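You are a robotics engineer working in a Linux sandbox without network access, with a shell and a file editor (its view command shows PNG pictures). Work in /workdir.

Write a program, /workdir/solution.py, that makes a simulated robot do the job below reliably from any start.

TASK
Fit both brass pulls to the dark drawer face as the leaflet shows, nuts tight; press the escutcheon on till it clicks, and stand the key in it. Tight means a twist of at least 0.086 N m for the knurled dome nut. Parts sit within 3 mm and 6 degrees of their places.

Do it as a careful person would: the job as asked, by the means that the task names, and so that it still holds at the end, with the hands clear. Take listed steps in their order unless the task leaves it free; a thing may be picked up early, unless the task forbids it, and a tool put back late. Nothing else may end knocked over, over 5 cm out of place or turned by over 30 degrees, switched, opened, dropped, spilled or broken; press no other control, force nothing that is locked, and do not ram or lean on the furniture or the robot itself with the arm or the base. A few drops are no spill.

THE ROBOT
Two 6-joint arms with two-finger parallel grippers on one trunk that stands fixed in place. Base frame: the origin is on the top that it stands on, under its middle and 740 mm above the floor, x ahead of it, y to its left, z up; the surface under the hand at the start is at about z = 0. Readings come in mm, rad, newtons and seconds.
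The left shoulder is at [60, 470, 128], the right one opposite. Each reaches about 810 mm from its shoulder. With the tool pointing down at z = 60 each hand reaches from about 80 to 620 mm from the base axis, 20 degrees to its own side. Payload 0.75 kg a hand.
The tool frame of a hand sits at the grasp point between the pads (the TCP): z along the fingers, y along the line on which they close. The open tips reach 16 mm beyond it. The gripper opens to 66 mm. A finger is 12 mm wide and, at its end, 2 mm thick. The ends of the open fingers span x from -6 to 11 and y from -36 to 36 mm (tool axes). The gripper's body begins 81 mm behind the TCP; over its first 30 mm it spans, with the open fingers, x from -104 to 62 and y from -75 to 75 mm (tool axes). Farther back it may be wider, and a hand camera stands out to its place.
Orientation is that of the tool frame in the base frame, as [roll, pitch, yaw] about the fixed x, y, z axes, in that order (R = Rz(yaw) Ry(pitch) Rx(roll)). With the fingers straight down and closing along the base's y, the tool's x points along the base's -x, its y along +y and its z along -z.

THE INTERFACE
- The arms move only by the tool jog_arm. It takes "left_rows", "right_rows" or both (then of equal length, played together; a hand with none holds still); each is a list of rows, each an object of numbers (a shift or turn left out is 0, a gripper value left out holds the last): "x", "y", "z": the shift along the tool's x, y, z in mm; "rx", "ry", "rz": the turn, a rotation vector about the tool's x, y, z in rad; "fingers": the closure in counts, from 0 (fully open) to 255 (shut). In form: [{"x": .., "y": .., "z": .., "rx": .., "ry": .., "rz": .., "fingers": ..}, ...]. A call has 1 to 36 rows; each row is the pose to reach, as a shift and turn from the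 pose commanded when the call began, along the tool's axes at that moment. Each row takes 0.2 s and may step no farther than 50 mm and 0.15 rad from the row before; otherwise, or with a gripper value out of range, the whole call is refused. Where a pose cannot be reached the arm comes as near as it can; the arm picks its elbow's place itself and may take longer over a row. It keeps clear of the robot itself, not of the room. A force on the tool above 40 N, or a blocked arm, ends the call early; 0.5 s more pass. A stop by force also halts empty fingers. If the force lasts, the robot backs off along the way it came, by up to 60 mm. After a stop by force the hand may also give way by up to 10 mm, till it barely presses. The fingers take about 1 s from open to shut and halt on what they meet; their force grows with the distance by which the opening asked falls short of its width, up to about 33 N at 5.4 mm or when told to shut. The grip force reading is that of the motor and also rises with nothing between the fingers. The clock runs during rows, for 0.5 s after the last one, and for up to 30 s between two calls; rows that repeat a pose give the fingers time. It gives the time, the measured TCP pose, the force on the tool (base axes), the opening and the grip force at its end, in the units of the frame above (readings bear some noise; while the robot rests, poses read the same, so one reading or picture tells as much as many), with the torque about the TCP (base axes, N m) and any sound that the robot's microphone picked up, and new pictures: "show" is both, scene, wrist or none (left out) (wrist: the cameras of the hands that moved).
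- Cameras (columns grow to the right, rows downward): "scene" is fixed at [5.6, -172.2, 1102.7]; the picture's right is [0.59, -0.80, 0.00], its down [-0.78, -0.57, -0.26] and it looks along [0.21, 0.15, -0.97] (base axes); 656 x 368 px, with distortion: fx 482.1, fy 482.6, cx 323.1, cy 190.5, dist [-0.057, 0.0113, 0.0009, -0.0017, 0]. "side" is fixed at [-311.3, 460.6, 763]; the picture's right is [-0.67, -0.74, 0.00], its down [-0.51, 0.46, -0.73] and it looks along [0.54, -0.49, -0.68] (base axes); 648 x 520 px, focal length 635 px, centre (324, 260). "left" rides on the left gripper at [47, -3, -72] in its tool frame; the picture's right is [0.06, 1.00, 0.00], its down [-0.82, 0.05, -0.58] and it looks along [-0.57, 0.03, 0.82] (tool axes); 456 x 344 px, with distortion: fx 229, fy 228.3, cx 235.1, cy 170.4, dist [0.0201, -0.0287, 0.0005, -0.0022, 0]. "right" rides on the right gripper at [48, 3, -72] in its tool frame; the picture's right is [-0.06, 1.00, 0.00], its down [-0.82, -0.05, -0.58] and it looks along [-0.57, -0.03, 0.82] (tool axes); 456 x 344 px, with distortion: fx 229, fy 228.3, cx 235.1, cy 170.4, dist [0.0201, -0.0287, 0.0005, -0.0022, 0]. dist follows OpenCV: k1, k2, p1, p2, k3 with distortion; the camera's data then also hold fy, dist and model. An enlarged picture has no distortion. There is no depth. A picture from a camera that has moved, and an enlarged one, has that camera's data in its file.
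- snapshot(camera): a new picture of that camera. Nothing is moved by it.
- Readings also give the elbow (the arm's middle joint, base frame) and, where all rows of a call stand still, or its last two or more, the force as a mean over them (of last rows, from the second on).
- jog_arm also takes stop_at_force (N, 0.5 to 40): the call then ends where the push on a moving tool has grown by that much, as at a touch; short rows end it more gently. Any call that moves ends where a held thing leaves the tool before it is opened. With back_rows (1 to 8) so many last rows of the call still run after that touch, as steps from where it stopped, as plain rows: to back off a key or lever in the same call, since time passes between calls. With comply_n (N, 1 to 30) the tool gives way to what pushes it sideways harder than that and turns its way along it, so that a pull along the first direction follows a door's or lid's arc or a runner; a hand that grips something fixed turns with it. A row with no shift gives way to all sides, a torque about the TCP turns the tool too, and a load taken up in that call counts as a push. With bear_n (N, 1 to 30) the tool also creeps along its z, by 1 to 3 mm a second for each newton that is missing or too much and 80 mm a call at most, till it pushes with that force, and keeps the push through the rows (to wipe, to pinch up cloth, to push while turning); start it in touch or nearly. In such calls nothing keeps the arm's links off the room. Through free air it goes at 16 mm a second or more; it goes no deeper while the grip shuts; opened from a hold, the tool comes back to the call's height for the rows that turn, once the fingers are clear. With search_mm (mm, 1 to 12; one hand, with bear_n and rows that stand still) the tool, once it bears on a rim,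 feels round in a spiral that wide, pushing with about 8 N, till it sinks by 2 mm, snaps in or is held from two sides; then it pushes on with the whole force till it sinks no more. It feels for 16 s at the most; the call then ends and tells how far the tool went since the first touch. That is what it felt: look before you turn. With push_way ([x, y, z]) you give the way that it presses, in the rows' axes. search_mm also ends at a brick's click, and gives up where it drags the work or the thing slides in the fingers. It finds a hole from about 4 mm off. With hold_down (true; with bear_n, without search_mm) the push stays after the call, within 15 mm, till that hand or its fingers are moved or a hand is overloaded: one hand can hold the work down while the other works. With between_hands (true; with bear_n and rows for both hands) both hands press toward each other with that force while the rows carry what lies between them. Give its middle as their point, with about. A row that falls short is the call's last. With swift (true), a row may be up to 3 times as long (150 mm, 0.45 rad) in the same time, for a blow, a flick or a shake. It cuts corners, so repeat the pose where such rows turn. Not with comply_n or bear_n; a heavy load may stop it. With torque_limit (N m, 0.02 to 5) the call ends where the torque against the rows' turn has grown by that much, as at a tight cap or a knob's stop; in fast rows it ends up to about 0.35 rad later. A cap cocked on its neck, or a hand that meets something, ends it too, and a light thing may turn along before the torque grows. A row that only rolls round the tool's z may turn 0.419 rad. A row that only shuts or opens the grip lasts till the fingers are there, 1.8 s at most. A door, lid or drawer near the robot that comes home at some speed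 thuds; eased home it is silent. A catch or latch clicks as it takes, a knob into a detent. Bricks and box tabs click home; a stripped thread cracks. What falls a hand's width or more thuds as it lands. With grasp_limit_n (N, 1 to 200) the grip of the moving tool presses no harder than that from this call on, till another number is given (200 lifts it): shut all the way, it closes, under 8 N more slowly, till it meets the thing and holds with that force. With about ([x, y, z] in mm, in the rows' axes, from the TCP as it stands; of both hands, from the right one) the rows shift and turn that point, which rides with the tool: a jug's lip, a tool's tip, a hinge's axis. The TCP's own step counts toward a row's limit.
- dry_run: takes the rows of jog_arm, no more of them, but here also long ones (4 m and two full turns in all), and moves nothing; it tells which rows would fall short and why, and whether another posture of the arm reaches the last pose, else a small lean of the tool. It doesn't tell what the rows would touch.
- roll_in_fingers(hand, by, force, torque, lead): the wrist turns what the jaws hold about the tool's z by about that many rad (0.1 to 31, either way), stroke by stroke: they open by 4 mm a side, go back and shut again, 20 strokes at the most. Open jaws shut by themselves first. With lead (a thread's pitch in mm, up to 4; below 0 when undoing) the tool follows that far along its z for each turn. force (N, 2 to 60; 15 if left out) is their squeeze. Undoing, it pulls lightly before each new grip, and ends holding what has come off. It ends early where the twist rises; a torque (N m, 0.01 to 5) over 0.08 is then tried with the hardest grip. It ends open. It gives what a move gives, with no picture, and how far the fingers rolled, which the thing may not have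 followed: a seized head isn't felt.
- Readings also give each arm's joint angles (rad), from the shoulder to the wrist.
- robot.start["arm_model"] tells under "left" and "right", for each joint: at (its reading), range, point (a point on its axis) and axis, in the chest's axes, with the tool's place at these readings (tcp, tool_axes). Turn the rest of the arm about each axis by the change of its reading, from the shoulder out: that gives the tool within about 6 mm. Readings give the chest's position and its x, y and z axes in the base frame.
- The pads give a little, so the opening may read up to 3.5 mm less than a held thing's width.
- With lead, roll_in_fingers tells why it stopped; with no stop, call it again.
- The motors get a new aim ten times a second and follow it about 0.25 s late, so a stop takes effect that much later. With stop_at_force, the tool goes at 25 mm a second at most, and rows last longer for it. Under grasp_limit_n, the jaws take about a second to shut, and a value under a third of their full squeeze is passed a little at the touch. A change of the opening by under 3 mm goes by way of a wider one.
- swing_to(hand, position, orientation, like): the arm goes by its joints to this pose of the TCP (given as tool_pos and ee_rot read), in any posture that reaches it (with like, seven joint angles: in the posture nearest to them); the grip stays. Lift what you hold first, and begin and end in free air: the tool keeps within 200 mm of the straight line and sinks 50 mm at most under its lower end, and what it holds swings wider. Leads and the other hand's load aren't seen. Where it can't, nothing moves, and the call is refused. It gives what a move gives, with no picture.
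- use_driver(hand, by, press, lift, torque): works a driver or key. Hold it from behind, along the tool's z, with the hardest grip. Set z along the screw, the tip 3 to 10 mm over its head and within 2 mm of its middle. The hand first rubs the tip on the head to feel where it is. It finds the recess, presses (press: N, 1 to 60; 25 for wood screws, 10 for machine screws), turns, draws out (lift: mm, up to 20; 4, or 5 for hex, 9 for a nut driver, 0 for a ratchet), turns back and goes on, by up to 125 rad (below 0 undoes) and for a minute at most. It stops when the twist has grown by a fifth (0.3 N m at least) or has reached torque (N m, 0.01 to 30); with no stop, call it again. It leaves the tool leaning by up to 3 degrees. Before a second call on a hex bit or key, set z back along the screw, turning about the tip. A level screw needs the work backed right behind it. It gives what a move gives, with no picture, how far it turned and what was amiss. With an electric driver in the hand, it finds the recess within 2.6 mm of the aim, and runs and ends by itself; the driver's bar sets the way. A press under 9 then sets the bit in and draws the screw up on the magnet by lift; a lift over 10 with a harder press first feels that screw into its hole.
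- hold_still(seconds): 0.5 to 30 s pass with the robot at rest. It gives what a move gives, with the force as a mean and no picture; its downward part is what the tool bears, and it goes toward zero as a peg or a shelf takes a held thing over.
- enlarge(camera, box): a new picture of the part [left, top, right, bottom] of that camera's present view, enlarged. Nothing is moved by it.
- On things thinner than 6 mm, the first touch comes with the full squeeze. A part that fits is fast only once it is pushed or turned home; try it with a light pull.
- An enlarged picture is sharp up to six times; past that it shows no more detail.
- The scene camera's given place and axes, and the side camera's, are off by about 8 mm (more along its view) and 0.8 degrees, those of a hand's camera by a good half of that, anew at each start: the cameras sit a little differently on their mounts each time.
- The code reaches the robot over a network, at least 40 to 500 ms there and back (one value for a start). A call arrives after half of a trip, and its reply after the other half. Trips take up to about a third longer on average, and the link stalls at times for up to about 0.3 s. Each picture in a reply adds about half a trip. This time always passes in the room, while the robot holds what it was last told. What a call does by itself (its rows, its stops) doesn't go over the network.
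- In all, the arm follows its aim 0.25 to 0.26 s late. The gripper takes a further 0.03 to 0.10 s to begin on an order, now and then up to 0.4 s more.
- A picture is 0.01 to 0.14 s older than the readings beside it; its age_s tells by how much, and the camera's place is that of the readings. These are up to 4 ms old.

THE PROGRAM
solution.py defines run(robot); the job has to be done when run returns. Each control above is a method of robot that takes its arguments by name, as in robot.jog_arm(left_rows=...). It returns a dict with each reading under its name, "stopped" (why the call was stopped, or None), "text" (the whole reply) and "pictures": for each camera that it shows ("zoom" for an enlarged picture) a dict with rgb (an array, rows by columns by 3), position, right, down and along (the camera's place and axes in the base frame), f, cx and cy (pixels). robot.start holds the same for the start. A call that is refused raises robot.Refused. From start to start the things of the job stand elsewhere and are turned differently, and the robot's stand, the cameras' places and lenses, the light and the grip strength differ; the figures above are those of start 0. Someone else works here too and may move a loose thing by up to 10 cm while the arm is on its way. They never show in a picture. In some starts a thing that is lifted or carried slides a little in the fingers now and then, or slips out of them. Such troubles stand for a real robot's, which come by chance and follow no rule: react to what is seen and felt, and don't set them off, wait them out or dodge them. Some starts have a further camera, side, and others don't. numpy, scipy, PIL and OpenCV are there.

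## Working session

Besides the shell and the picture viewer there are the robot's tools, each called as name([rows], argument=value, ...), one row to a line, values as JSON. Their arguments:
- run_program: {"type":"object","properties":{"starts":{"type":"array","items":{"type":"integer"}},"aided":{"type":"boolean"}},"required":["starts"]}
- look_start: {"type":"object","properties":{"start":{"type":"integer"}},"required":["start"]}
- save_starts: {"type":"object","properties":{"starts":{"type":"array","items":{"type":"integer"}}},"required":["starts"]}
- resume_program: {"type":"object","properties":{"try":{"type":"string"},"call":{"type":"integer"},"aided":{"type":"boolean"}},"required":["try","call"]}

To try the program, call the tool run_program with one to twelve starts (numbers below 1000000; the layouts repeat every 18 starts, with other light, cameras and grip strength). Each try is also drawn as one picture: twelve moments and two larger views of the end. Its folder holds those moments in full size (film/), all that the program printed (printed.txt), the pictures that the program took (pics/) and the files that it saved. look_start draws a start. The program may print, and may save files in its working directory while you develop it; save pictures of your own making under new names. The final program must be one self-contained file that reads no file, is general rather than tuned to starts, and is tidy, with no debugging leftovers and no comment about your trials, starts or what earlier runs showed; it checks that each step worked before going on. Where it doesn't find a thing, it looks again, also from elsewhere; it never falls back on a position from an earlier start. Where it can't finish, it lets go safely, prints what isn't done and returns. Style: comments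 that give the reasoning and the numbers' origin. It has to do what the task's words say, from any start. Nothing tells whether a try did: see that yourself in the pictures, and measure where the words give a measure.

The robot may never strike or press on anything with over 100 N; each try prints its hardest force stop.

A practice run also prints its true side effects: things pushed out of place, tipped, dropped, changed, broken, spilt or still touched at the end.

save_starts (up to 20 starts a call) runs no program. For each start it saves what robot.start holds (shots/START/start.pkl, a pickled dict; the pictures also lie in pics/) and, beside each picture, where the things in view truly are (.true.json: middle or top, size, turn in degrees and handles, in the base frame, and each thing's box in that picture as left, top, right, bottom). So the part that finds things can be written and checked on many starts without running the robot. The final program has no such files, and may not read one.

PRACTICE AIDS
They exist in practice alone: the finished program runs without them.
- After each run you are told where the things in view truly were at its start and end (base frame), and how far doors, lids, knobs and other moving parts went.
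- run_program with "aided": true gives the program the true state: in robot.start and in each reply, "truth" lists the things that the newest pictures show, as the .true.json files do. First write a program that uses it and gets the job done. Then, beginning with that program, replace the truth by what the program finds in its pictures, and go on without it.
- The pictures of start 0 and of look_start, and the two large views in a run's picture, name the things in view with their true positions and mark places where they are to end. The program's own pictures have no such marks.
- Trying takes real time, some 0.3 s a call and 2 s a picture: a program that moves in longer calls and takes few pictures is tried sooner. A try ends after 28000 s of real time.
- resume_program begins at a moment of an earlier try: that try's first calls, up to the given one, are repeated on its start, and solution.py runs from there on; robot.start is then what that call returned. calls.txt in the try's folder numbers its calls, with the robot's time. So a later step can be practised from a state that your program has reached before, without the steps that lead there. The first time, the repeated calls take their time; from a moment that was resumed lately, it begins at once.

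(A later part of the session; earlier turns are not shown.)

```bash
cd /workdir && ls && wc -l src/* && tail -40 solution.py
```

```text
dev
mont.py
pics
runs
shots
solution.py
src
start0
truth.py
v
   122 src/10_math.py
   173 src/20_view.py
   124 src/30_shapes.py
   165 src/40_parts.py
   349 src/50_arm.py
   240 src/55_room.py
   159 src/60_calibration.py
   155 src/65_finding.py
   232 src/70_plans.py
   188 src/80_job.py
   407 src/90_fitting.py
  2314 total
    S={}
    wrap_(Arm,'settle',before=lambda a,pose,pt,*x,**k:S.update(n=REC[0].n,goal=pose(pt),pt=pt),after=lambda r,a,pose,pt,*x,**k:log('   settle in %d'%(REC[0].n-S['n']),(a.tool(pt)-pose(pt)).round(1)))
    wrap_(Arm,'sink',lambda r,a,d,pt,*x,**k:log('   sink %.1f'%d,(a.tool(pt)-S['goal']).round(1) if np.allclose(S.get('pt',9),pt) else a.tool(pt).round(1),F(a)))
    wrap_(Arm,'roll',lambda r,a,ang,*x,**k:log('   roll %.2f q5 %.2f T %.2f'%(ang,a.q[5],a.twist),a.tool((0,0,TIPS)).round(1),'gap',a.gap,a.reply['stopped'] or ''))
    wrap_(Arm,'grip',lambda r,a,g:g==0 and log('   shut',a.gap))
    def _read(r,a,reply):
        if REC[0] and (reply.get('stopped') or 'heard' in reply['text']): log('   !!',[l[:260] for l in reply['text'].splitlines() if not l.startswith(('left_','right_','time','chest'))])
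    wrap_(Arm,'read',_read)
    _init=Trouble.__init__
    def init(s,*a):
        _init(s,*a); log('TROUBLE',*a); S['t']=S.get('t',0)+1
        if S['t']>MOST: raise RuntimeError('too many troubles')
    Trouble.__init__=init
    wrap_(Bench,'learn',lambda r,b:(log('face',P3(b.face),'cpu %.0f'%time.process_time()),keep('state',**state(b)),keep_room(b)))
RESUME=None; ONLY={}; MOST=8
_run=run
def run(robot):
    robot=REC[0]=Rec(robot); install()
    try:
        if RESUME:
            b=restore(*[base64.b64decode(x) for x in RESUME]); keep('state',**state(b)); keep_room(b); log('resumed')
            resumed(b)
        else:
            for pos,kinds in ONLY.items():
                if np.allclose(robot.start['left_tool_pos'],pos,atol=.3):
                    for k in list(SEATS):
                        v=SEATS.pop(k)
                        if k.name[:3] in kinds: SEATS[k]=v
            _run(robot)
    except Exception: log(traceback.format_exc()); print(traceback.format_exc()[-120:])
    log('END cpu %.0f'%time.process_time())
def resumed(b):
    try:
        if b.carried or b.begun: b.free_hands()
        for kind,seats in b.seats.items():
            if seats: b.persist(partial(b.advance,kind),lambda:not seats,12+6*len(seats))
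    except Trouble as t: print('Giving up',t)
    b.withdraw()

ONLY={(358.9, 342.2, 265.9): ['bac'], (312.3, 166.7, 278.6): ['bac', 'bai']}
```

run_program(starts=[16,13])

```text
start 16: the program ran to its end; ended at 985 s after 728 calls; force stops 1, the hardest at 40 N; side effects: none; picture: runs/022_start16/film.png
truly, at the start (base frame, mm): brass backplate middle [222.0, 485.0, 22.0], turned -90.0 degrees; brass bail middle [353.0, 346.0, 16.0], turned -155.0 degrees; brass backplate middle [321.0, 482.0, 21.0], turned -97.0 degrees; brass bail middle [137.0, 310.0, 3.0], turned 100.0 degrees; brass pivot collar middle [313.0, -377.0, 6.0], turned -100.0 degrees; brass pivot collar middle [148.0, 58.0, 6.0], turned 179.0 degrees; brass pivot collar middle [271.0, -331.0, 6.0], turned 68.0 degrees; brass pivot collar middle [112.0, -205.0, 6.0], turned -139.0 degrees; steel drawer key middle [313.0, -256.0, 41.0], turned -90.0 degrees; knurled dome nut middle [93.0, 64.0, 7.0], turned 149.0 degrees; knurled dome nut middle [167.0, 16.0, 7.0], turned 44.0 degrees; knurled dome nut middle [143.0, -158.0, 7.0], turned -7.0 degrees; knurled dome nut middle [389.0, -27.0, 7.0], turned 69.0 degrees; brass escutcheon middle [247.0, -168.0, 10.0], turned -75.0 degrees; magnifying glass middle [580.0, -360.0, 9.0], turned -115.0 degrees; brasses leaflet middle [532.0, 151.0, 133.0], turned -89.0 degrees
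truly, at the end (base frame, mm): brass backplate middle [271.0, 205.0, 39.0], turned -90.0 degrees; brass bail middle [353.0, 346.0, 16.0], turned -155.0 degrees; brass backplate middle [271.0, -5.0, 39.0], turned 90.0 degrees; brass bail middle [137.0, 310.0, 3.0], turned 100.0 degrees; brass pivot collar middle [313.0, -377.0, 6.0], turned -100.0 degrees; brass pivot collar middle [148.0, 58.0, 6.0], turned 179.0 degrees; brass pivot collar middle [271.0, -331.0, 6.0], turned 68.0 degrees; brass pivot collar middle [112.0, -205.0, 6.0], turned -139.0 degrees; steel drawer key middle [313.0, -256.0, 41.0], turned -90.0 degrees; knurled dome nut middle [93.0, 64.0, 7.0], turned 149.0 degrees; knurled dome nut middle [167.0, 16.0, 7.0], turned 44.0 degrees; knurled dome nut middle [143.0, -158.0, 7.0], turned -7.0 degrees; knurled dome nut middle [389.0, -27.0, 7.0], turned 69.0 degrees; brass escutcheon middle [247.0, -168.0, 10.0], turned -75.0 degrees; brasses leaflet middle [532.0, 151.0, 133.0], turned -89.0 degrees; magnifying glass middle [580.0, -360.0, 9.0], turned -115.0 degrees
Trying again, as the fingers shut to 25.0 mm, which is not a backplate.
Trying again, as the fingers shut to 25.4 mm, which is not a backplate.
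Trying again, as the fingers shut to 25.5 mm, which is not a backplate.
Trying again, as the fingers shut to 25.4 mm, which is not a backplate.
Trying again, as the left arm stopped: stopped in row 1 (left hand): the force on the tool passed its limit at 40 N (the readings are from after the stop); the commanded pose is now the measured one.
Trying again, as the backplate is not on its seat.
Trying again, as the backplate is not on its seat.
Trying again, as the backplate is not on its seat.
eError('too many troubles')
                    ^^^^^^^^^^^^^^^^^^^^^^^^^^^^^^^^^^^^^^^
RuntimeError: too many troubles

start 13: the program ran to its end; ended at 1414 s after 823 calls; force stops 0; side effects: none; picture: runs/022_start13/film.png
truly, at the start (base frame, mm): brass backplate middle [286.0, 371.0, 21.0], turned -92.0 degrees; brass bail middle [370.0, 244.0, 12.0], turned 131.0 degrees; brass backplate middle [379.0, 371.0, 19.0], turned -89.0 degrees; brass bail middle [198.0, 389.0, 3.0], turned -90.0 degrees; brass pivot collar middle [427.0, -16.0, 6.0], turned -89.0 degrees; brass pivot collar middle [432.0, -64.0, 6.0], turned 130.0 degrees; brass pivot collar middle [212.0, -221.0, 8.0], turned 90.0 degrees; brass pivot collar middle [137.0, -180.0, 6.0], turned 55.0 degrees; steel drawer key middle [363.0, -356.0, 41.0], turned -90.0 degrees; knurled dome nut middle [189.0, -280.0, 7.0], turned -83.0 degrees; knurled dome nut middle [274.0, -380.0, 16.0], turned 0.0 degrees; knurled dome nut middle [101.0, -334.0, 7.0], turned -173.0 degrees; knurled dome nut middle [228.0, -37.0, 7.0], turned 68.0 degrees; brass escutcheon middle [304.0, -319.0, 10.0], turned -82.0 degrees; brasses leaflet middle [583.0, -89.0, 133.0], turned -85.0 degrees
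truly, at the end (base frame, mm): brass backplate middle [322.0, 105.0, 39.0], turned -90.0 degrees; brass bail middle [370.0, 244.0, 12.0], turned 131.0 degrees; brass backplate middle [321.0, -106.0, 39.0], turned 90.0 degrees; brass bail middle [198.0, 389.0, 3.0], turned -90.0 degrees; brass pivot collar middle [427.0, -16.0, 6.0], turned -89.0 degrees; brass pivot collar middle [432.0, -64.0, 6.0], turned 130.0 degrees; brass pivot collar middle [212.0, -221.0, 8.0], turned 90.0 degrees; brass pivot collar middle [137.0, -180.0, 6.0], turned 55.0 degrees; steel drawer key middle [363.0, -356.0, 41.0], turned -90.0 degrees; knurled dome nut middle [189.0, -280.0, 7.0], turned -83.0 degrees; knurled dome nut middle [274.0, -380.0, 16.0], turned 0.0 degrees; knurled dome nut middle [101.0, -334.0, 7.0], turned -173.0 degrees; knurled dome nut middle [228.0, -37.0, 7.0], turned 68.0 degrees; brass escutcheon middle [304.0, -319.0, 10.0], turned -82.0 degrees; brasses leaflet middle [583.0, -89.0, 133.0], turned -85.0 degrees; work gloves middle [598.0, 449.0, 13.0], turned -70.0 degrees
Trying again, as the left arm stopped: stopped in row 21 (left hand): the held thing left the tool; the commanded pose is now the measured one.
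Trying again, as the fingers shut to 25.3 mm, which is not a backplate.
Trying again, as the backplate is not on its seat.
Trying again, as the backplate is not on its seat.
Trying again, as the backplate is not on its seat.
Trying again, as the backplate is not on its seat.
Trying again, as the backplate is not on its seat.
Trying again, as the backplate is not on its seat.
eError('too many troubles')
                    ^^^^^^^^^^^^^^^^^^^^^^^^^^^^^^^^^^^^^^^
RuntimeError: too many troubles
```

```bash
cd /workdir && cat src/90_fitting.py
```

```text
# ---------------------------------------------------------------- fitting

KEY_DEPTH = 18.0         # of the keyhole
# Each kind's seats in the drawer face's axes, in the leaflet's order. The bail's wire
# lies on the plate, the collar's neck stands on the plate, and the nut on the collar.
SEATS = {PLATE: [(-105, 4, 0), (105, 4, 0)], BAIL: [(-105, 4, 4), (105, 4, 4)],
         COLLAR: STUDS + 2 * UP, NUT: STUDS + 14.5 * UP,
         ESCUTCHEON: [KEYHOLE], KEY: [KEYHOLE - KEY_DEPTH * UP]}
# Where to aim next when a part stands on its stud, along the tool's x and y. The holes
# leave about a millimetre, and one picture tells the tool's x less well than its y.
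NUDGES = [(0, 0), (0, 0), (1, 0), (-1, 0), (0, 1), (0, -1),
          (0, 0), (1, 1), (-1, -1), (1, -1), (-1, 1), (2, 0), (-2, 0)]
# The task asks for 0.086 N m. A stop on torque counts only what exceeds the wrist's friction.
TIGHT = 0.095


class Fitter(Bench):
    """Carries the parts to the drawer face and fits them."""

    def __init__(self, robot):
        super().__init__(robot)
        self.seats = {}         # by kind, those that are still to be filled
        self.carried = None     # (arm, kind, the part's pose in the tool frame)
        self.taken_at = None    # the tool's pose when it last took a part
        self.begun = None       # (arm, seat, the tool's pose there) while a part may be on its seat
        self.lost = False       # whether a part has gone to some unknown place

    # -- carrying

    def carry(self, arm, kind, held):
        self.carried = arm, kind, held
        arm.load = held(thinned(kind.shape.cloud, 40))

    def let_go(self, arm, gap):
        self.carried, arm.load = None, np.zeros((0, 3))
        arm.relax()
        arm.grip(gap)

    def rise(self, arm):
        self.room.go(arm, self.room.perch(arm, arm.tool.raised(30)))

    def hover(self, arm, tool, gap):
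        self.use(arm).grip(gap)
        self.room.go(arm, self.room.perch(arm, tool.raised(35)), rest=0)
        arm.anchor()

    def descend(self, arm, tool, point, push=0.0):
        """Brings the open fingers down to a pose; gives the height at which they stop short."""
        arm.move(arm.poised(tool, point, 14), step=15, rest=3)
        arm.settle(tool, point, 14, within=1.0)
        return arm.lower(tool, point, push)

    def pick(self, arm, thing, tool):
        """Takes a part with the planned grip."""
        kind, hold = thing.kind, HOLDS[thing.kind]
        planned, pose, thing.pose = tool.inverse() @ thing.pose, thing.pose, None
        failures = sum(length(other.p - tool.p) < kind.size for other in self.room.spurned)
        self.room.spurned.append(tool)      # unless it turns out well
        self.hover(arm, tool, hold.opening)
        # A last look, in the very posture of the grip and with the hand that takes it.
        view = self.look(arm, thing.place, thing.size + 40)
        pose = refined(kind, pose, [view], [4, 4, 0.7, 0.01, 0.01, 0.05], [5, 3, 1.5, 0.8])
        if agreement(kind, pose, [view]) < 0.6:
            self.room.spurned.pop()
            raise Trouble(f"the {kind.name} is not where it was seen")
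        # Where the part lies flat on the ground, the fingertips are to touch that.
        tool = pose @ planned.inverse()
        short = self.descend(arm, tool, hold.point, 2 * (sunk(kind, pose, tool) > -1.5))
        if short > hold.spare and failures < 3:
            raise Trouble(f"the fingers land on something beside the {kind.name}")
        self.taken_at = arm.tool
        held = arm.tool.inverse() @ pose
        held.p[1] = planned.p[1]        # the pads centre it
        arm.grip(0)
        if not hold.holds(arm.gap):
            gap = arm.gap
            self.let_go(arm, hold.opening)
            raise Trouble(f"the fingers shut to {gap} mm, which is not a {kind.name}")
        self.things.remove(thing)
        self.refurnish()
        self.carry(arm, kind, held)
        arm.move(arm.tool.raised(20), step=8, rest=0)
        self.check_grip(arm, kind)
        self.room.spurned.pop()

    def check_grip(self, arm, kind):
        if not HOLDS[kind].holds(arm.gap):
            raise Trouble(f"the {kind.name} has slipped in the fingers")

    def put(self, tool):
        """Sets the carried part down on the bench; gives it as a loose thing."""
        arm, kind, held = self.carried
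        hold = HOLDS[kind]
        self.room.go(arm, tool.raised(16), rest=0)
        self.check_grip(arm, kind)
        arm.move(tool.raised(7), step=5)
        arm.lower(tool, hold.point, 4)
        planned = tool @ held
        thing = Thing.known(kind, fallen(kind, planned).moved((arm.tool(held.p) - planned.p) * (1, 1, 0)))
        if not is_square(held):
            thing.pose = None           # it may roll or fall otherwise
        self.things.append(thing)
        self.refurnish()
        self.let_go(arm, hold.opening)
        self.rise(arm)
        return thing

    def showing(self, arm, kind, held, seat):
        """A pose near the seat at which the held part stands out from what lies below it."""
        there = seating(arm, kind, held, seat)
        if kind is KEY:     # over the strip of bare wood in front of the escutcheon
            return there.moved(self.face.R @ (0, -40, KEY_DEPTH + 25) + 25 * there.R[:, 0] * (1, 1, 0))
        brass = np.concatenate([thinned(self.fixed_brass(), 1500)] + [thing.points[::4] for thing in self.things])
        options = []
        for shift in np.r_[[(0, 0)], ring(0, 0, 40, 8), ring(0, 0, 80, 8)]:
            pose = self.room.perch(arm, there.moved((*shift, 35)))
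            camera = pose @ arm.mount
            miss = miss_of(kind.shape, pose @ held, camera, unit((brass - camera.p) @ camera.R))
            options.append((np.sum(np.abs(miss) < 7) / 5 + length(shift) / 40 + 30 * (not arm.reaches(pose)), pose))
        return min(options, key=lambda option: option[0])[1]

    def measure_held(self, arm, kind, held, seat):
        """How the part now sits in the fingers, as its pose in the tool frame."""
        self.room.go(arm, self.showing(arm, kind, held, seat))
        self.check_grip(arm, kind)
        view = self.look(arm, (arm.tool @ held)(kind.middle), 1.3 * kind.size + 10, kind.metal)
        score, pose = in_hand(kind, arm.tool @ held, view, arm.tool.R, HOLDS[kind].tips)
        if score < 0.6:
            raise Trouble(f"the {kind.name} has shifted in the fingers")
        self.carry(arm, kind, arm.tool.inverse() @ pose)
        return self.carried[2]

    # -- putting on

    def thread(self, seat):
        """Starts the carried part on its studs or pins, or in its hole; gives the tool's pose when seated."""
        arm, kind, held = self.carried
        for nudge in NUDGES:
            afresh = nudge == (0, 0) or kind is KEY
            if afresh:
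                held = self.measure_held(arm, kind, held, seat)
            tool = seating(arm, kind, held, seat)
            tool = tool.moved(tool.R @ (*nudge, 0) * (1, 1, 0))
            entry = tool.raised(HOLDS[kind].entry)
            if afresh:
                self.room.go(arm, arm.poised(entry, held.p, 10), rest=0)
            self.begun = arm, seat, tool
            arm.settle(entry, held.p, 4)
            self.check_grip(arm, kind)
            if self.goes_on(arm, kind, held, entry):
                return tool
            arm.sink(arm.over(entry, held.p) - 5.5, held.p)
        raise Trouble(f"the {kind.name} does not go on")

    def goes_on(self, arm, kind, held, entry):
        """Lowers the part past its entry, and tells whether it went.

        The command goes 7 mm below the first touch. If the part stands on something,
        that makes a push of only some newtons, and the tool reads 1 to 3 mm lower."""
        arm.sink(arm.over(entry, held.p) + 7, held.p)
        if kind is NUT:
            return self.catches_thread(arm, held)
        if kind is BAIL or "snap" in arm.heard:     # a bail has only 4 mm to go; the picture will tell
            return True
        if arm.over(entry, held.p) > -3.5:
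            return False
        if kind is ESCUTCHEON:
            return True
        arm.sink(5, held.p, further=True)
        return arm.over(entry, held.p) < -7.5

    def mount(self, seat):
        """Puts the carried part on its seat and lets go of it there."""
        arm, kind, _ = self.carried
        arm.heard = ""
        tool, held = self.thread(seat), self.carried[2]
        if kind is not NUT:
            # Fingertips that reach below the part land first, and it drops the rest of the way.
            tool = tool.raised(max(FACE_HEIGHT - lowest_tip(tool, 0), 0))
            self.begun = arm, seat, tool
            if HOLDS[kind].entry > 10:
                arm.move(tool.raised(3), step=5, rest=0)
            if arm.lower(tool, held.p, 6) > 4.5:
                raise Trouble(f"the {kind.name} sticks above its seat")
        self.let_go(arm, HOLDS[kind].release)

    def secure(self, kind, anew=False):
        """Makes sure of the part that was left on its seat, and makes it fast if it takes that.

        With anew, trouble has come between, and the hand first has to go back there."""
        arm, seat, tool = self.begun
        hold = HOLDS[kind]
        if anew:
            self.hover(arm, tool, hold.release)
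            if kind in (COLLAR, NUT, KEY):
                self.descend(arm, tool.raised(3 * (kind is NUT)), hold.point)
        if kind is NUT:
            there = self.screws_tight(arm, seat, anew)
        elif kind in (COLLAR, KEY):
            there = self.is_felt(arm, kind)
        else:
            there = self.is_seen(arm, kind, seat)
            if there and kind is ESCUTCHEON:
                self.press_home(arm, seat, tool.R)
        self.begun, self.lost = None, not there
        if not there:
            raise Trouble(f"the {kind.name} is not on its seat")
        self.seats[kind].remove(seat)
        self.fitted.append((kind, seat))
        self.rise(arm)

    def is_felt(self, arm, kind):
        """Metal on metal shows no outline, so the fingers feel whether it stayed when let go."""
        arm.grip(0)
        gap = arm.gap
        self.let_go(arm, HOLDS[kind].release)
        return HOLDS[kind].holds(gap)

    def is_seen(self, arm, kind, seat):
        """Whether a flat part shows on its seat, to within 2.5 mm and 5 degrees."""
        self.rise(arm)
        arm.grip(WIDEST)
        view = self.look(arm, seat(kind.middle), kind.size + 30)
        pose = refined(kind, seat, [view], [3, 3, 0.1, 0.005, 0.005, 0.1], [4, 2, 1])
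        return (agreement(kind, pose, [view]) > 0.55 and length(pose.p - seat.p) < 2.5
                and abs(wrap(pose.yaw - seat.yaw)) < np.radians(5))

    def press_home(self, arm, seat, axes):
        """Presses the escutcheon with both fingertips, between its pins, till it has clicked."""
        if "snap" in arm.heard:
            return
        point = HOLDS[ESCUTCHEON].point
        tool = placed(axes, point, seat((0, 0, 1.6)))
        arm.grip(14)
        self.descend(arm, tool, point)
        # The arm gives about 1 mm to the newton, so these are some 8 to 22 N.
        for depth in (8, 16, 22):
            if "snap" not in arm.heard:
                arm.sink(depth, point, further=True)
        arm.relax()
        if "snap" not in arm.heard:
            raise Trouble("the escutcheon has not clicked")

    # -- the nuts

    def catches_thread(self, arm, held):
        """Gives the nut on its stud one stroke, and tries it with a light pull."""
        arm.roll(NUT_SWING - arm.q[5])
        height = arm.tool(held.p)[2]
        arm.sink(-6, held.p)
        if arm.tool(held.p)[2] - height < 2.5:
            return True
        arm.sink(-8, held.p)
        arm.roll(-NUT_SWING - arm.q[5])
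        return False

    def screws_tight(self, arm, seat, warily):
        """Runs a nut down its stud and tightens it; tells whether it was there to the end.

        It sinks 4.5 mm in six turns. With the fingertips 3 mm above its seat, they have
        the knurl all the way and clear the collar. The strokes are quick till the twist
        first rises. A quick stroke ends late and swings back, so it is no proof."""
        hold = HOLDS[NUT]
        heading = angle_about(UP, X_AXIS, seat.p - arm.shoulder)
        tool = placed(hand_axes(heading + NUT_SWING, 0), hold.point, seat.p + 3 * UP)
        for _ in range(14):
            arm.sink(-3, hold.point)
            arm.roll(-NUT_SWING - arm.q[5])
            arm.settle(tool, hold.point, 0.3, within=0.6 if warily else 1.0)
            arm.grip(0)
            there, tight = hold.holds(arm.gap), False
            if there and warily:
                tight = self.tightens(arm)
            elif there:
                warily = arm.roll(NUT_SWING - arm.q[5], 0.3, torque_limit=0.08)
            self.let_go(arm, hold.release)
            if tight or not there:
                return there
        raise Missing("a nut does not come tight")

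    def tightens(self, arm):
        """Turns the nut slowly, for one stroke at most; tells whether it has come tight.

        The twist grows by 0.33 N m a radian. The pads hold 0.005 N m for each newton of
        their 23 to 33, and beyond that the hand rolls off round the nut, which then
        is tight as well."""
        start = arm.tool(HOLDS[NUT].point)
        while arm.aim[5] < 2.1:
            if arm.roll(0.6, 0.05, torque_limit=TIGHT):
                arm.roll(0.2, 0.05)
                return True
            if length(arm.tool(HOLDS[NUT].point) - start) > 2 and arm.twist > 0.15:
                return True
        return False

    # -- the whole job

    def prepare(self):
        self.learn()
        self.seats = {kind: [self.face.moved(self.face.R @ at) for at in places] for kind, places in SEATS.items()}

    def advance(self, kind):
        """Takes one such part a step on: to its seat, or else to a better place on the bench."""
        if self.begun:
            return self.secure(kind, anew=True)
        if self.lost:
            self.survey()
            self.lost = False
        seat = self.seats[kind][0] if self.carried else self.fetch(kind)
        if seat:
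            self.mount(seat)
            self.secure(kind)

    def ways(self, thing, grips):
        return [(cost, arm, tool) for cost, arm, tool in ways_to_take(self.room, self.arms, thing, grips)
                if arm.is_allowed(tool)]

    def fetch(self, kind):
        """Takes up a part and gives the seat that it is for; or only moves it, and gives None."""
        thing = self.find(kind)
        ways = self.ways(thing, square_grips)
        plan = direct_plan(self.room, thing, ways, self.seats[kind])
        if plan:
            _, arm, tool, seat = plan
            self.pick(arm, thing, tool)
            return seat
        ways = ways or self.ways(thing, tipped_grips)
        if not ways:
            self.room.spurned, thing.pose = [], None
            raise Trouble(f"there is no way to take the {kind.name}")
        choices = [(cost, arm, tool.inverse() @ thing.pose) for cost, arm, tool in ways]
        arm, index, place = resting_plan(self.room, self.arms, kind, choices, self.seats[kind])
        self.pick(arm, thing, ways[index][2])
        self.put(place).next = True
        return None

    def free_hands(self):
        """After trouble: brings both hands into free air, and sets down what is carried.

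        The key stays in the hand, since it would not stand on the bench."""
        if self.carried:
            arm, kind, held = self.carried
            hold = HOLDS[kind]
            threaded = (kind is NUT and self.begun and arm.q[5] > 1 - NUT_SWING
                        and arm.over(self.begun[2], held.p) < hold.entry)
            if threaded or not hold.holds(arm.gap):
                self.lost = not self.begun
                self.let_go(arm, hold.release)
            else:
                self.begun = None
        for arm in self.arms:
            if self.room.margins(arm, arm.q)[0] < 15:
                self.rise(arm)
            arm.anchor()
        if self.carried and self.carried[1] is not KEY:
            arm, kind, held = self.carried
            self.put(resting_plan(self.room, self.arms, kind, [(0, arm, held)], self.seats[kind])[2]).pose = None

    def persist(self, step, done, rounds):
        """Repeats a step till it is done, freeing the hands after each trouble."""
        troubled = False
        for _ in range(rounds):
            try:
                if troubled:
                    self.free_hands()
                troubled = False
                step()
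            except Missing:
                raise
            except Trouble as trouble:
                print(f"Trying again, as {trouble}.")
                troubled = True
            if done():
                return
        raise Missing("the same step has failed too often")

    def work(self):
        self.persist(self.prepare, lambda: self.seats, 3)
        for kind, seats in self.seats.items():
            self.persist(partial(self.advance, kind), lambda: not seats, 12 + 6 * len(seats))

    def withdraw(self):
        """Leaves both hands empty and clear of the work. A key still held goes back in its block."""
        self.free_hands()
        if self.carried:
            arm, _, held = self.carried
            self.room.go(arm, self.taken_at.raised(35))
            arm.settle(self.taken_at.raised(20), held.p, 4)
            arm.lower(self.taken_at, held.p)
            self.let_go(arm, HOLDS[KEY].release)
        for arm in self.arms:
            self.park(arm)


def run(robot):
    fitter = Fitter(robot)
    for stage in (fitter.work, fitter.withdraw):
        try:
            stage()
        except Trouble as trouble:
            print(f"Giving up, as {trouble}.")
    for kind, places in SEATS.items():
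        left = len(fitter.seats.get(kind, places))
        if left:
            print(f"Not done: {kind.name}, {left} of {len(places)}.")
```

View /workdir/runs/022_start16/film.png

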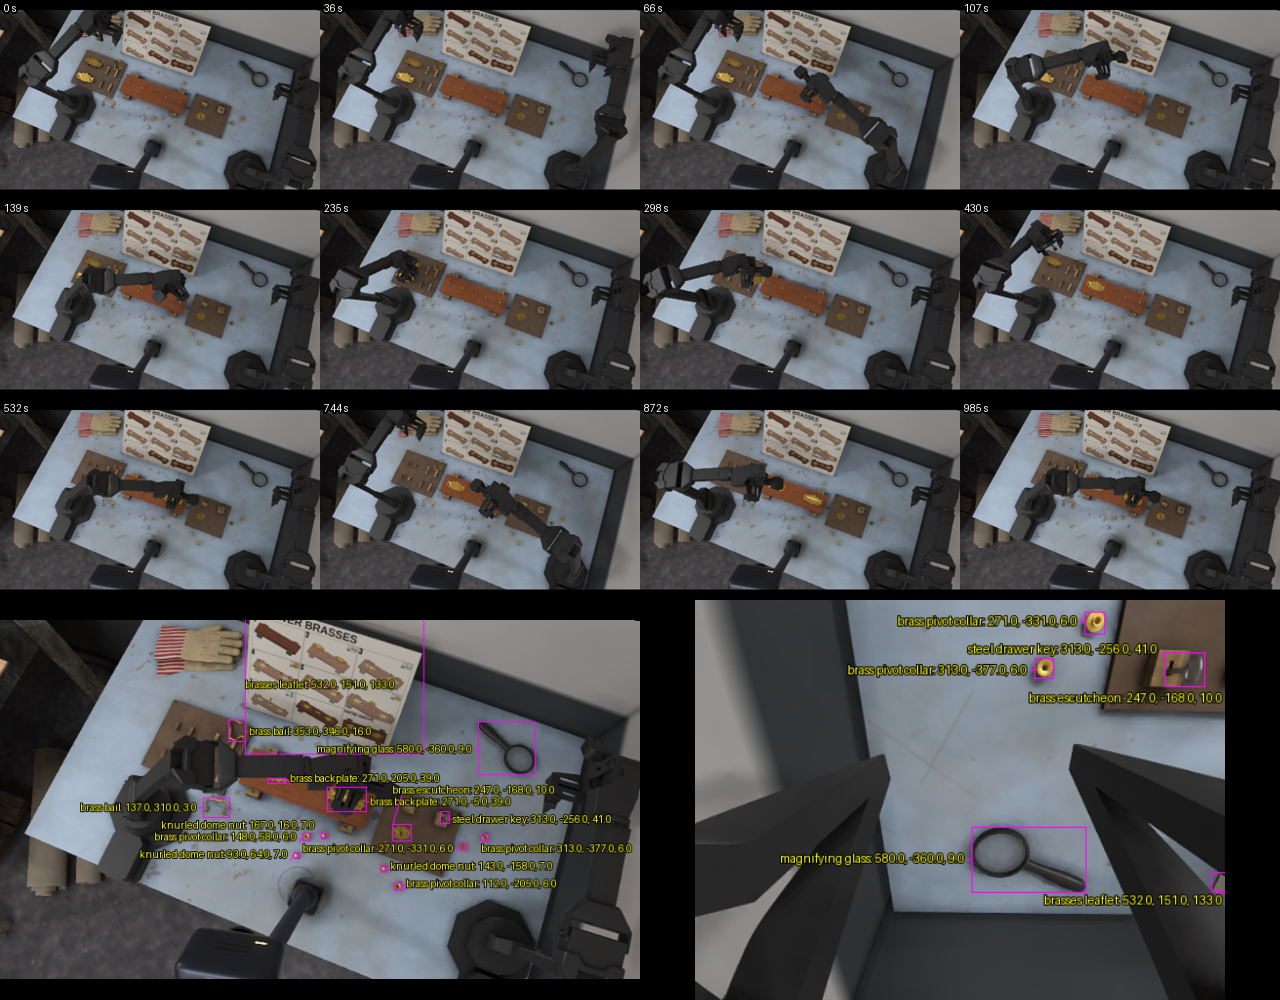

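```bash
cd /workdir && grep -nE "TROUBLE|DONE|PICK|PUT|face" runs/022_start16/log.txt | cut -c1-220; echo; grep -nE "TROUBLE|DONE|PICK|PUT|face" runs/022_start13/log.txt | cut -c1-220; cat dev/lg.sh
```

```text
4:[104 181] face [261.6 104.9  36. ] y-89 t0 cpu 55
10:[188 194]  PICK backplate left [208.4 490.   19.1] y-89 t1 tool t13 q5 -1.7
20:[203 238] TROUBLE the fingers shut to 25.0 mm, which is not a backplate
27:[293 253]  PICK backplate left [210.2 491.3  19.2] y-87 t1 tool t9 q5 -1.7
38:[306 292]  PUT backplate left [104.1 200.9   5. ] y-23 t7 tool t-0
43:[314 312]  PICK backplate left [104.1 203.1   0. ] y-23 t0 tool t-0 q5 -1.0
63:[340 354] DONE backplate t=354
69:[345 360]  PICK backplate left [306.7 489.8  18.5] y-96 t23 tool t23 q5 1.6
78:[357 385] TROUBLE the fingers shut to 25.4 mm, which is not a backplate
85:[365 396]  PICK backplate left [310.  490.6  18. ] y-97 t21 tool t14 q5 1.6
94:[377 421] TROUBLE the fingers shut to 25.5 mm, which is not a backplate
101:[385 432]  PICK backplate left [313.2 492.   16.2] y-98 t18 tool t18 q5 -1.5
110:[397 452] TROUBLE the fingers shut to 25.4 mm, which is not a backplate
117:[405 461]  PICK backplate left [316.2 492.6  16.1] y-97 t17 tool t-0 q5 -1.4
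126:[415 480] TROUBLE the left arm stopped: stopped in row 1 (left hand): the force on the tool passed its limit at 40 N (the readings are from after the stop); the commanded pose is now the measured one
131:[424 492]  PICK backplate left [355.  488.2  12.7] y83 t2 tool t2 q5 -1.5
150:[450 536] TROUBLE the backplate is not on its seat
170:[530 671]  PICK backplate left [267.7   0.1  40.3] y-89 t1 tool t1 q5 0.3
187:[554 703] TROUBLE the backplate is not on its seat
201:[619 813]  PICK backplate left [268.    0.5  40.2] y-89 t1 tool t1 q5 0.4
218:[643 851] TROUBLE the backplate is not on its seat
232:[706 954]  PICK backplate left [266.9   0.5  40. ] y-89 t1 tool t1 q5 0.3
249:[728 984] TROUBLE the backplate is not on its seat

5:[109 200] face [320.9   6.5  36. ] y-89 t0 cpu 56
15:[125 228]  PICK backplate left [375.8 378.1  16.2] y-88 t18 tool t9 q5 1.3
23:[135 252]  PUT backplate left [182.9  39.6   3.8] y-91 t10 tool t-0
25:[136 257] TROUBLE the left arm stopped: stopped in row 21 (left hand): the held thing left the tool; the commanded pose is now the measured one
38:[195 351]  PICK backplate left [282.1 377.7  19. ] y-91 t24 tool t12 q5 1.4
46:[210 381] TROUBLE the fingers shut to 25.3 mm, which is not a backplate
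51:[218 391]  PICK backplate left [277.7 372.6  19.1] y-89 t2 tool t2 q5 1.1
70:[244 432] DONE backplate t=432
78:[261 464]  PICK backplate right [115.8  66.1   4.3] y179 t1 tool t1 q5 1.4
95:[283 509] TROUBLE the backplate is not on its seat
109:[350 617]  PICK backplate right [326.9 -99.1  40.3] y-89 t1 tool t1 q5 -0.7
126:[372 653] TROUBLE the backplate is not on its seat
140:[439 764]  PICK backplate right [326.5 -98.7  40. ] y-89 t1 tool t1 q5 -0.7
157:[461 798] TROUBLE the backplate is not on its seat
171:[528 916]  PICK backplate right [326.3 -99.   40.2] y-89 t1 tool t1 q5 -0.7
189:[551 953] TROUBLE the backplate is not on its seat
203:[618 1066]  PICK backplate right [326.5 -99.2  40.2] y-89 t1 tool t1 q5 -0.7
220:[641 1104] TROUBLE the backplate is not on its seat
234:[708 1222]  PICK backplate right [326.7 -99.1  40.2] y-89 t1 tool t1 q5 -0.7
251:[732 1261] TROUBLE the backplate is not on its seat
265:[799 1374]  PICK backplate right [327.  -98.7  40.1] y-89 t1 tool t1 q5 -0.7
282:[823 1414] TROUBLE the backplate is not on its seat
awk -v a=$2 -v b=$3 '{n=substr($1,2)+0} n>=a&&n<=b' /workdir/runs/$1/log.txt | grep -v '!!' | cut -c1-${4:-110}
```

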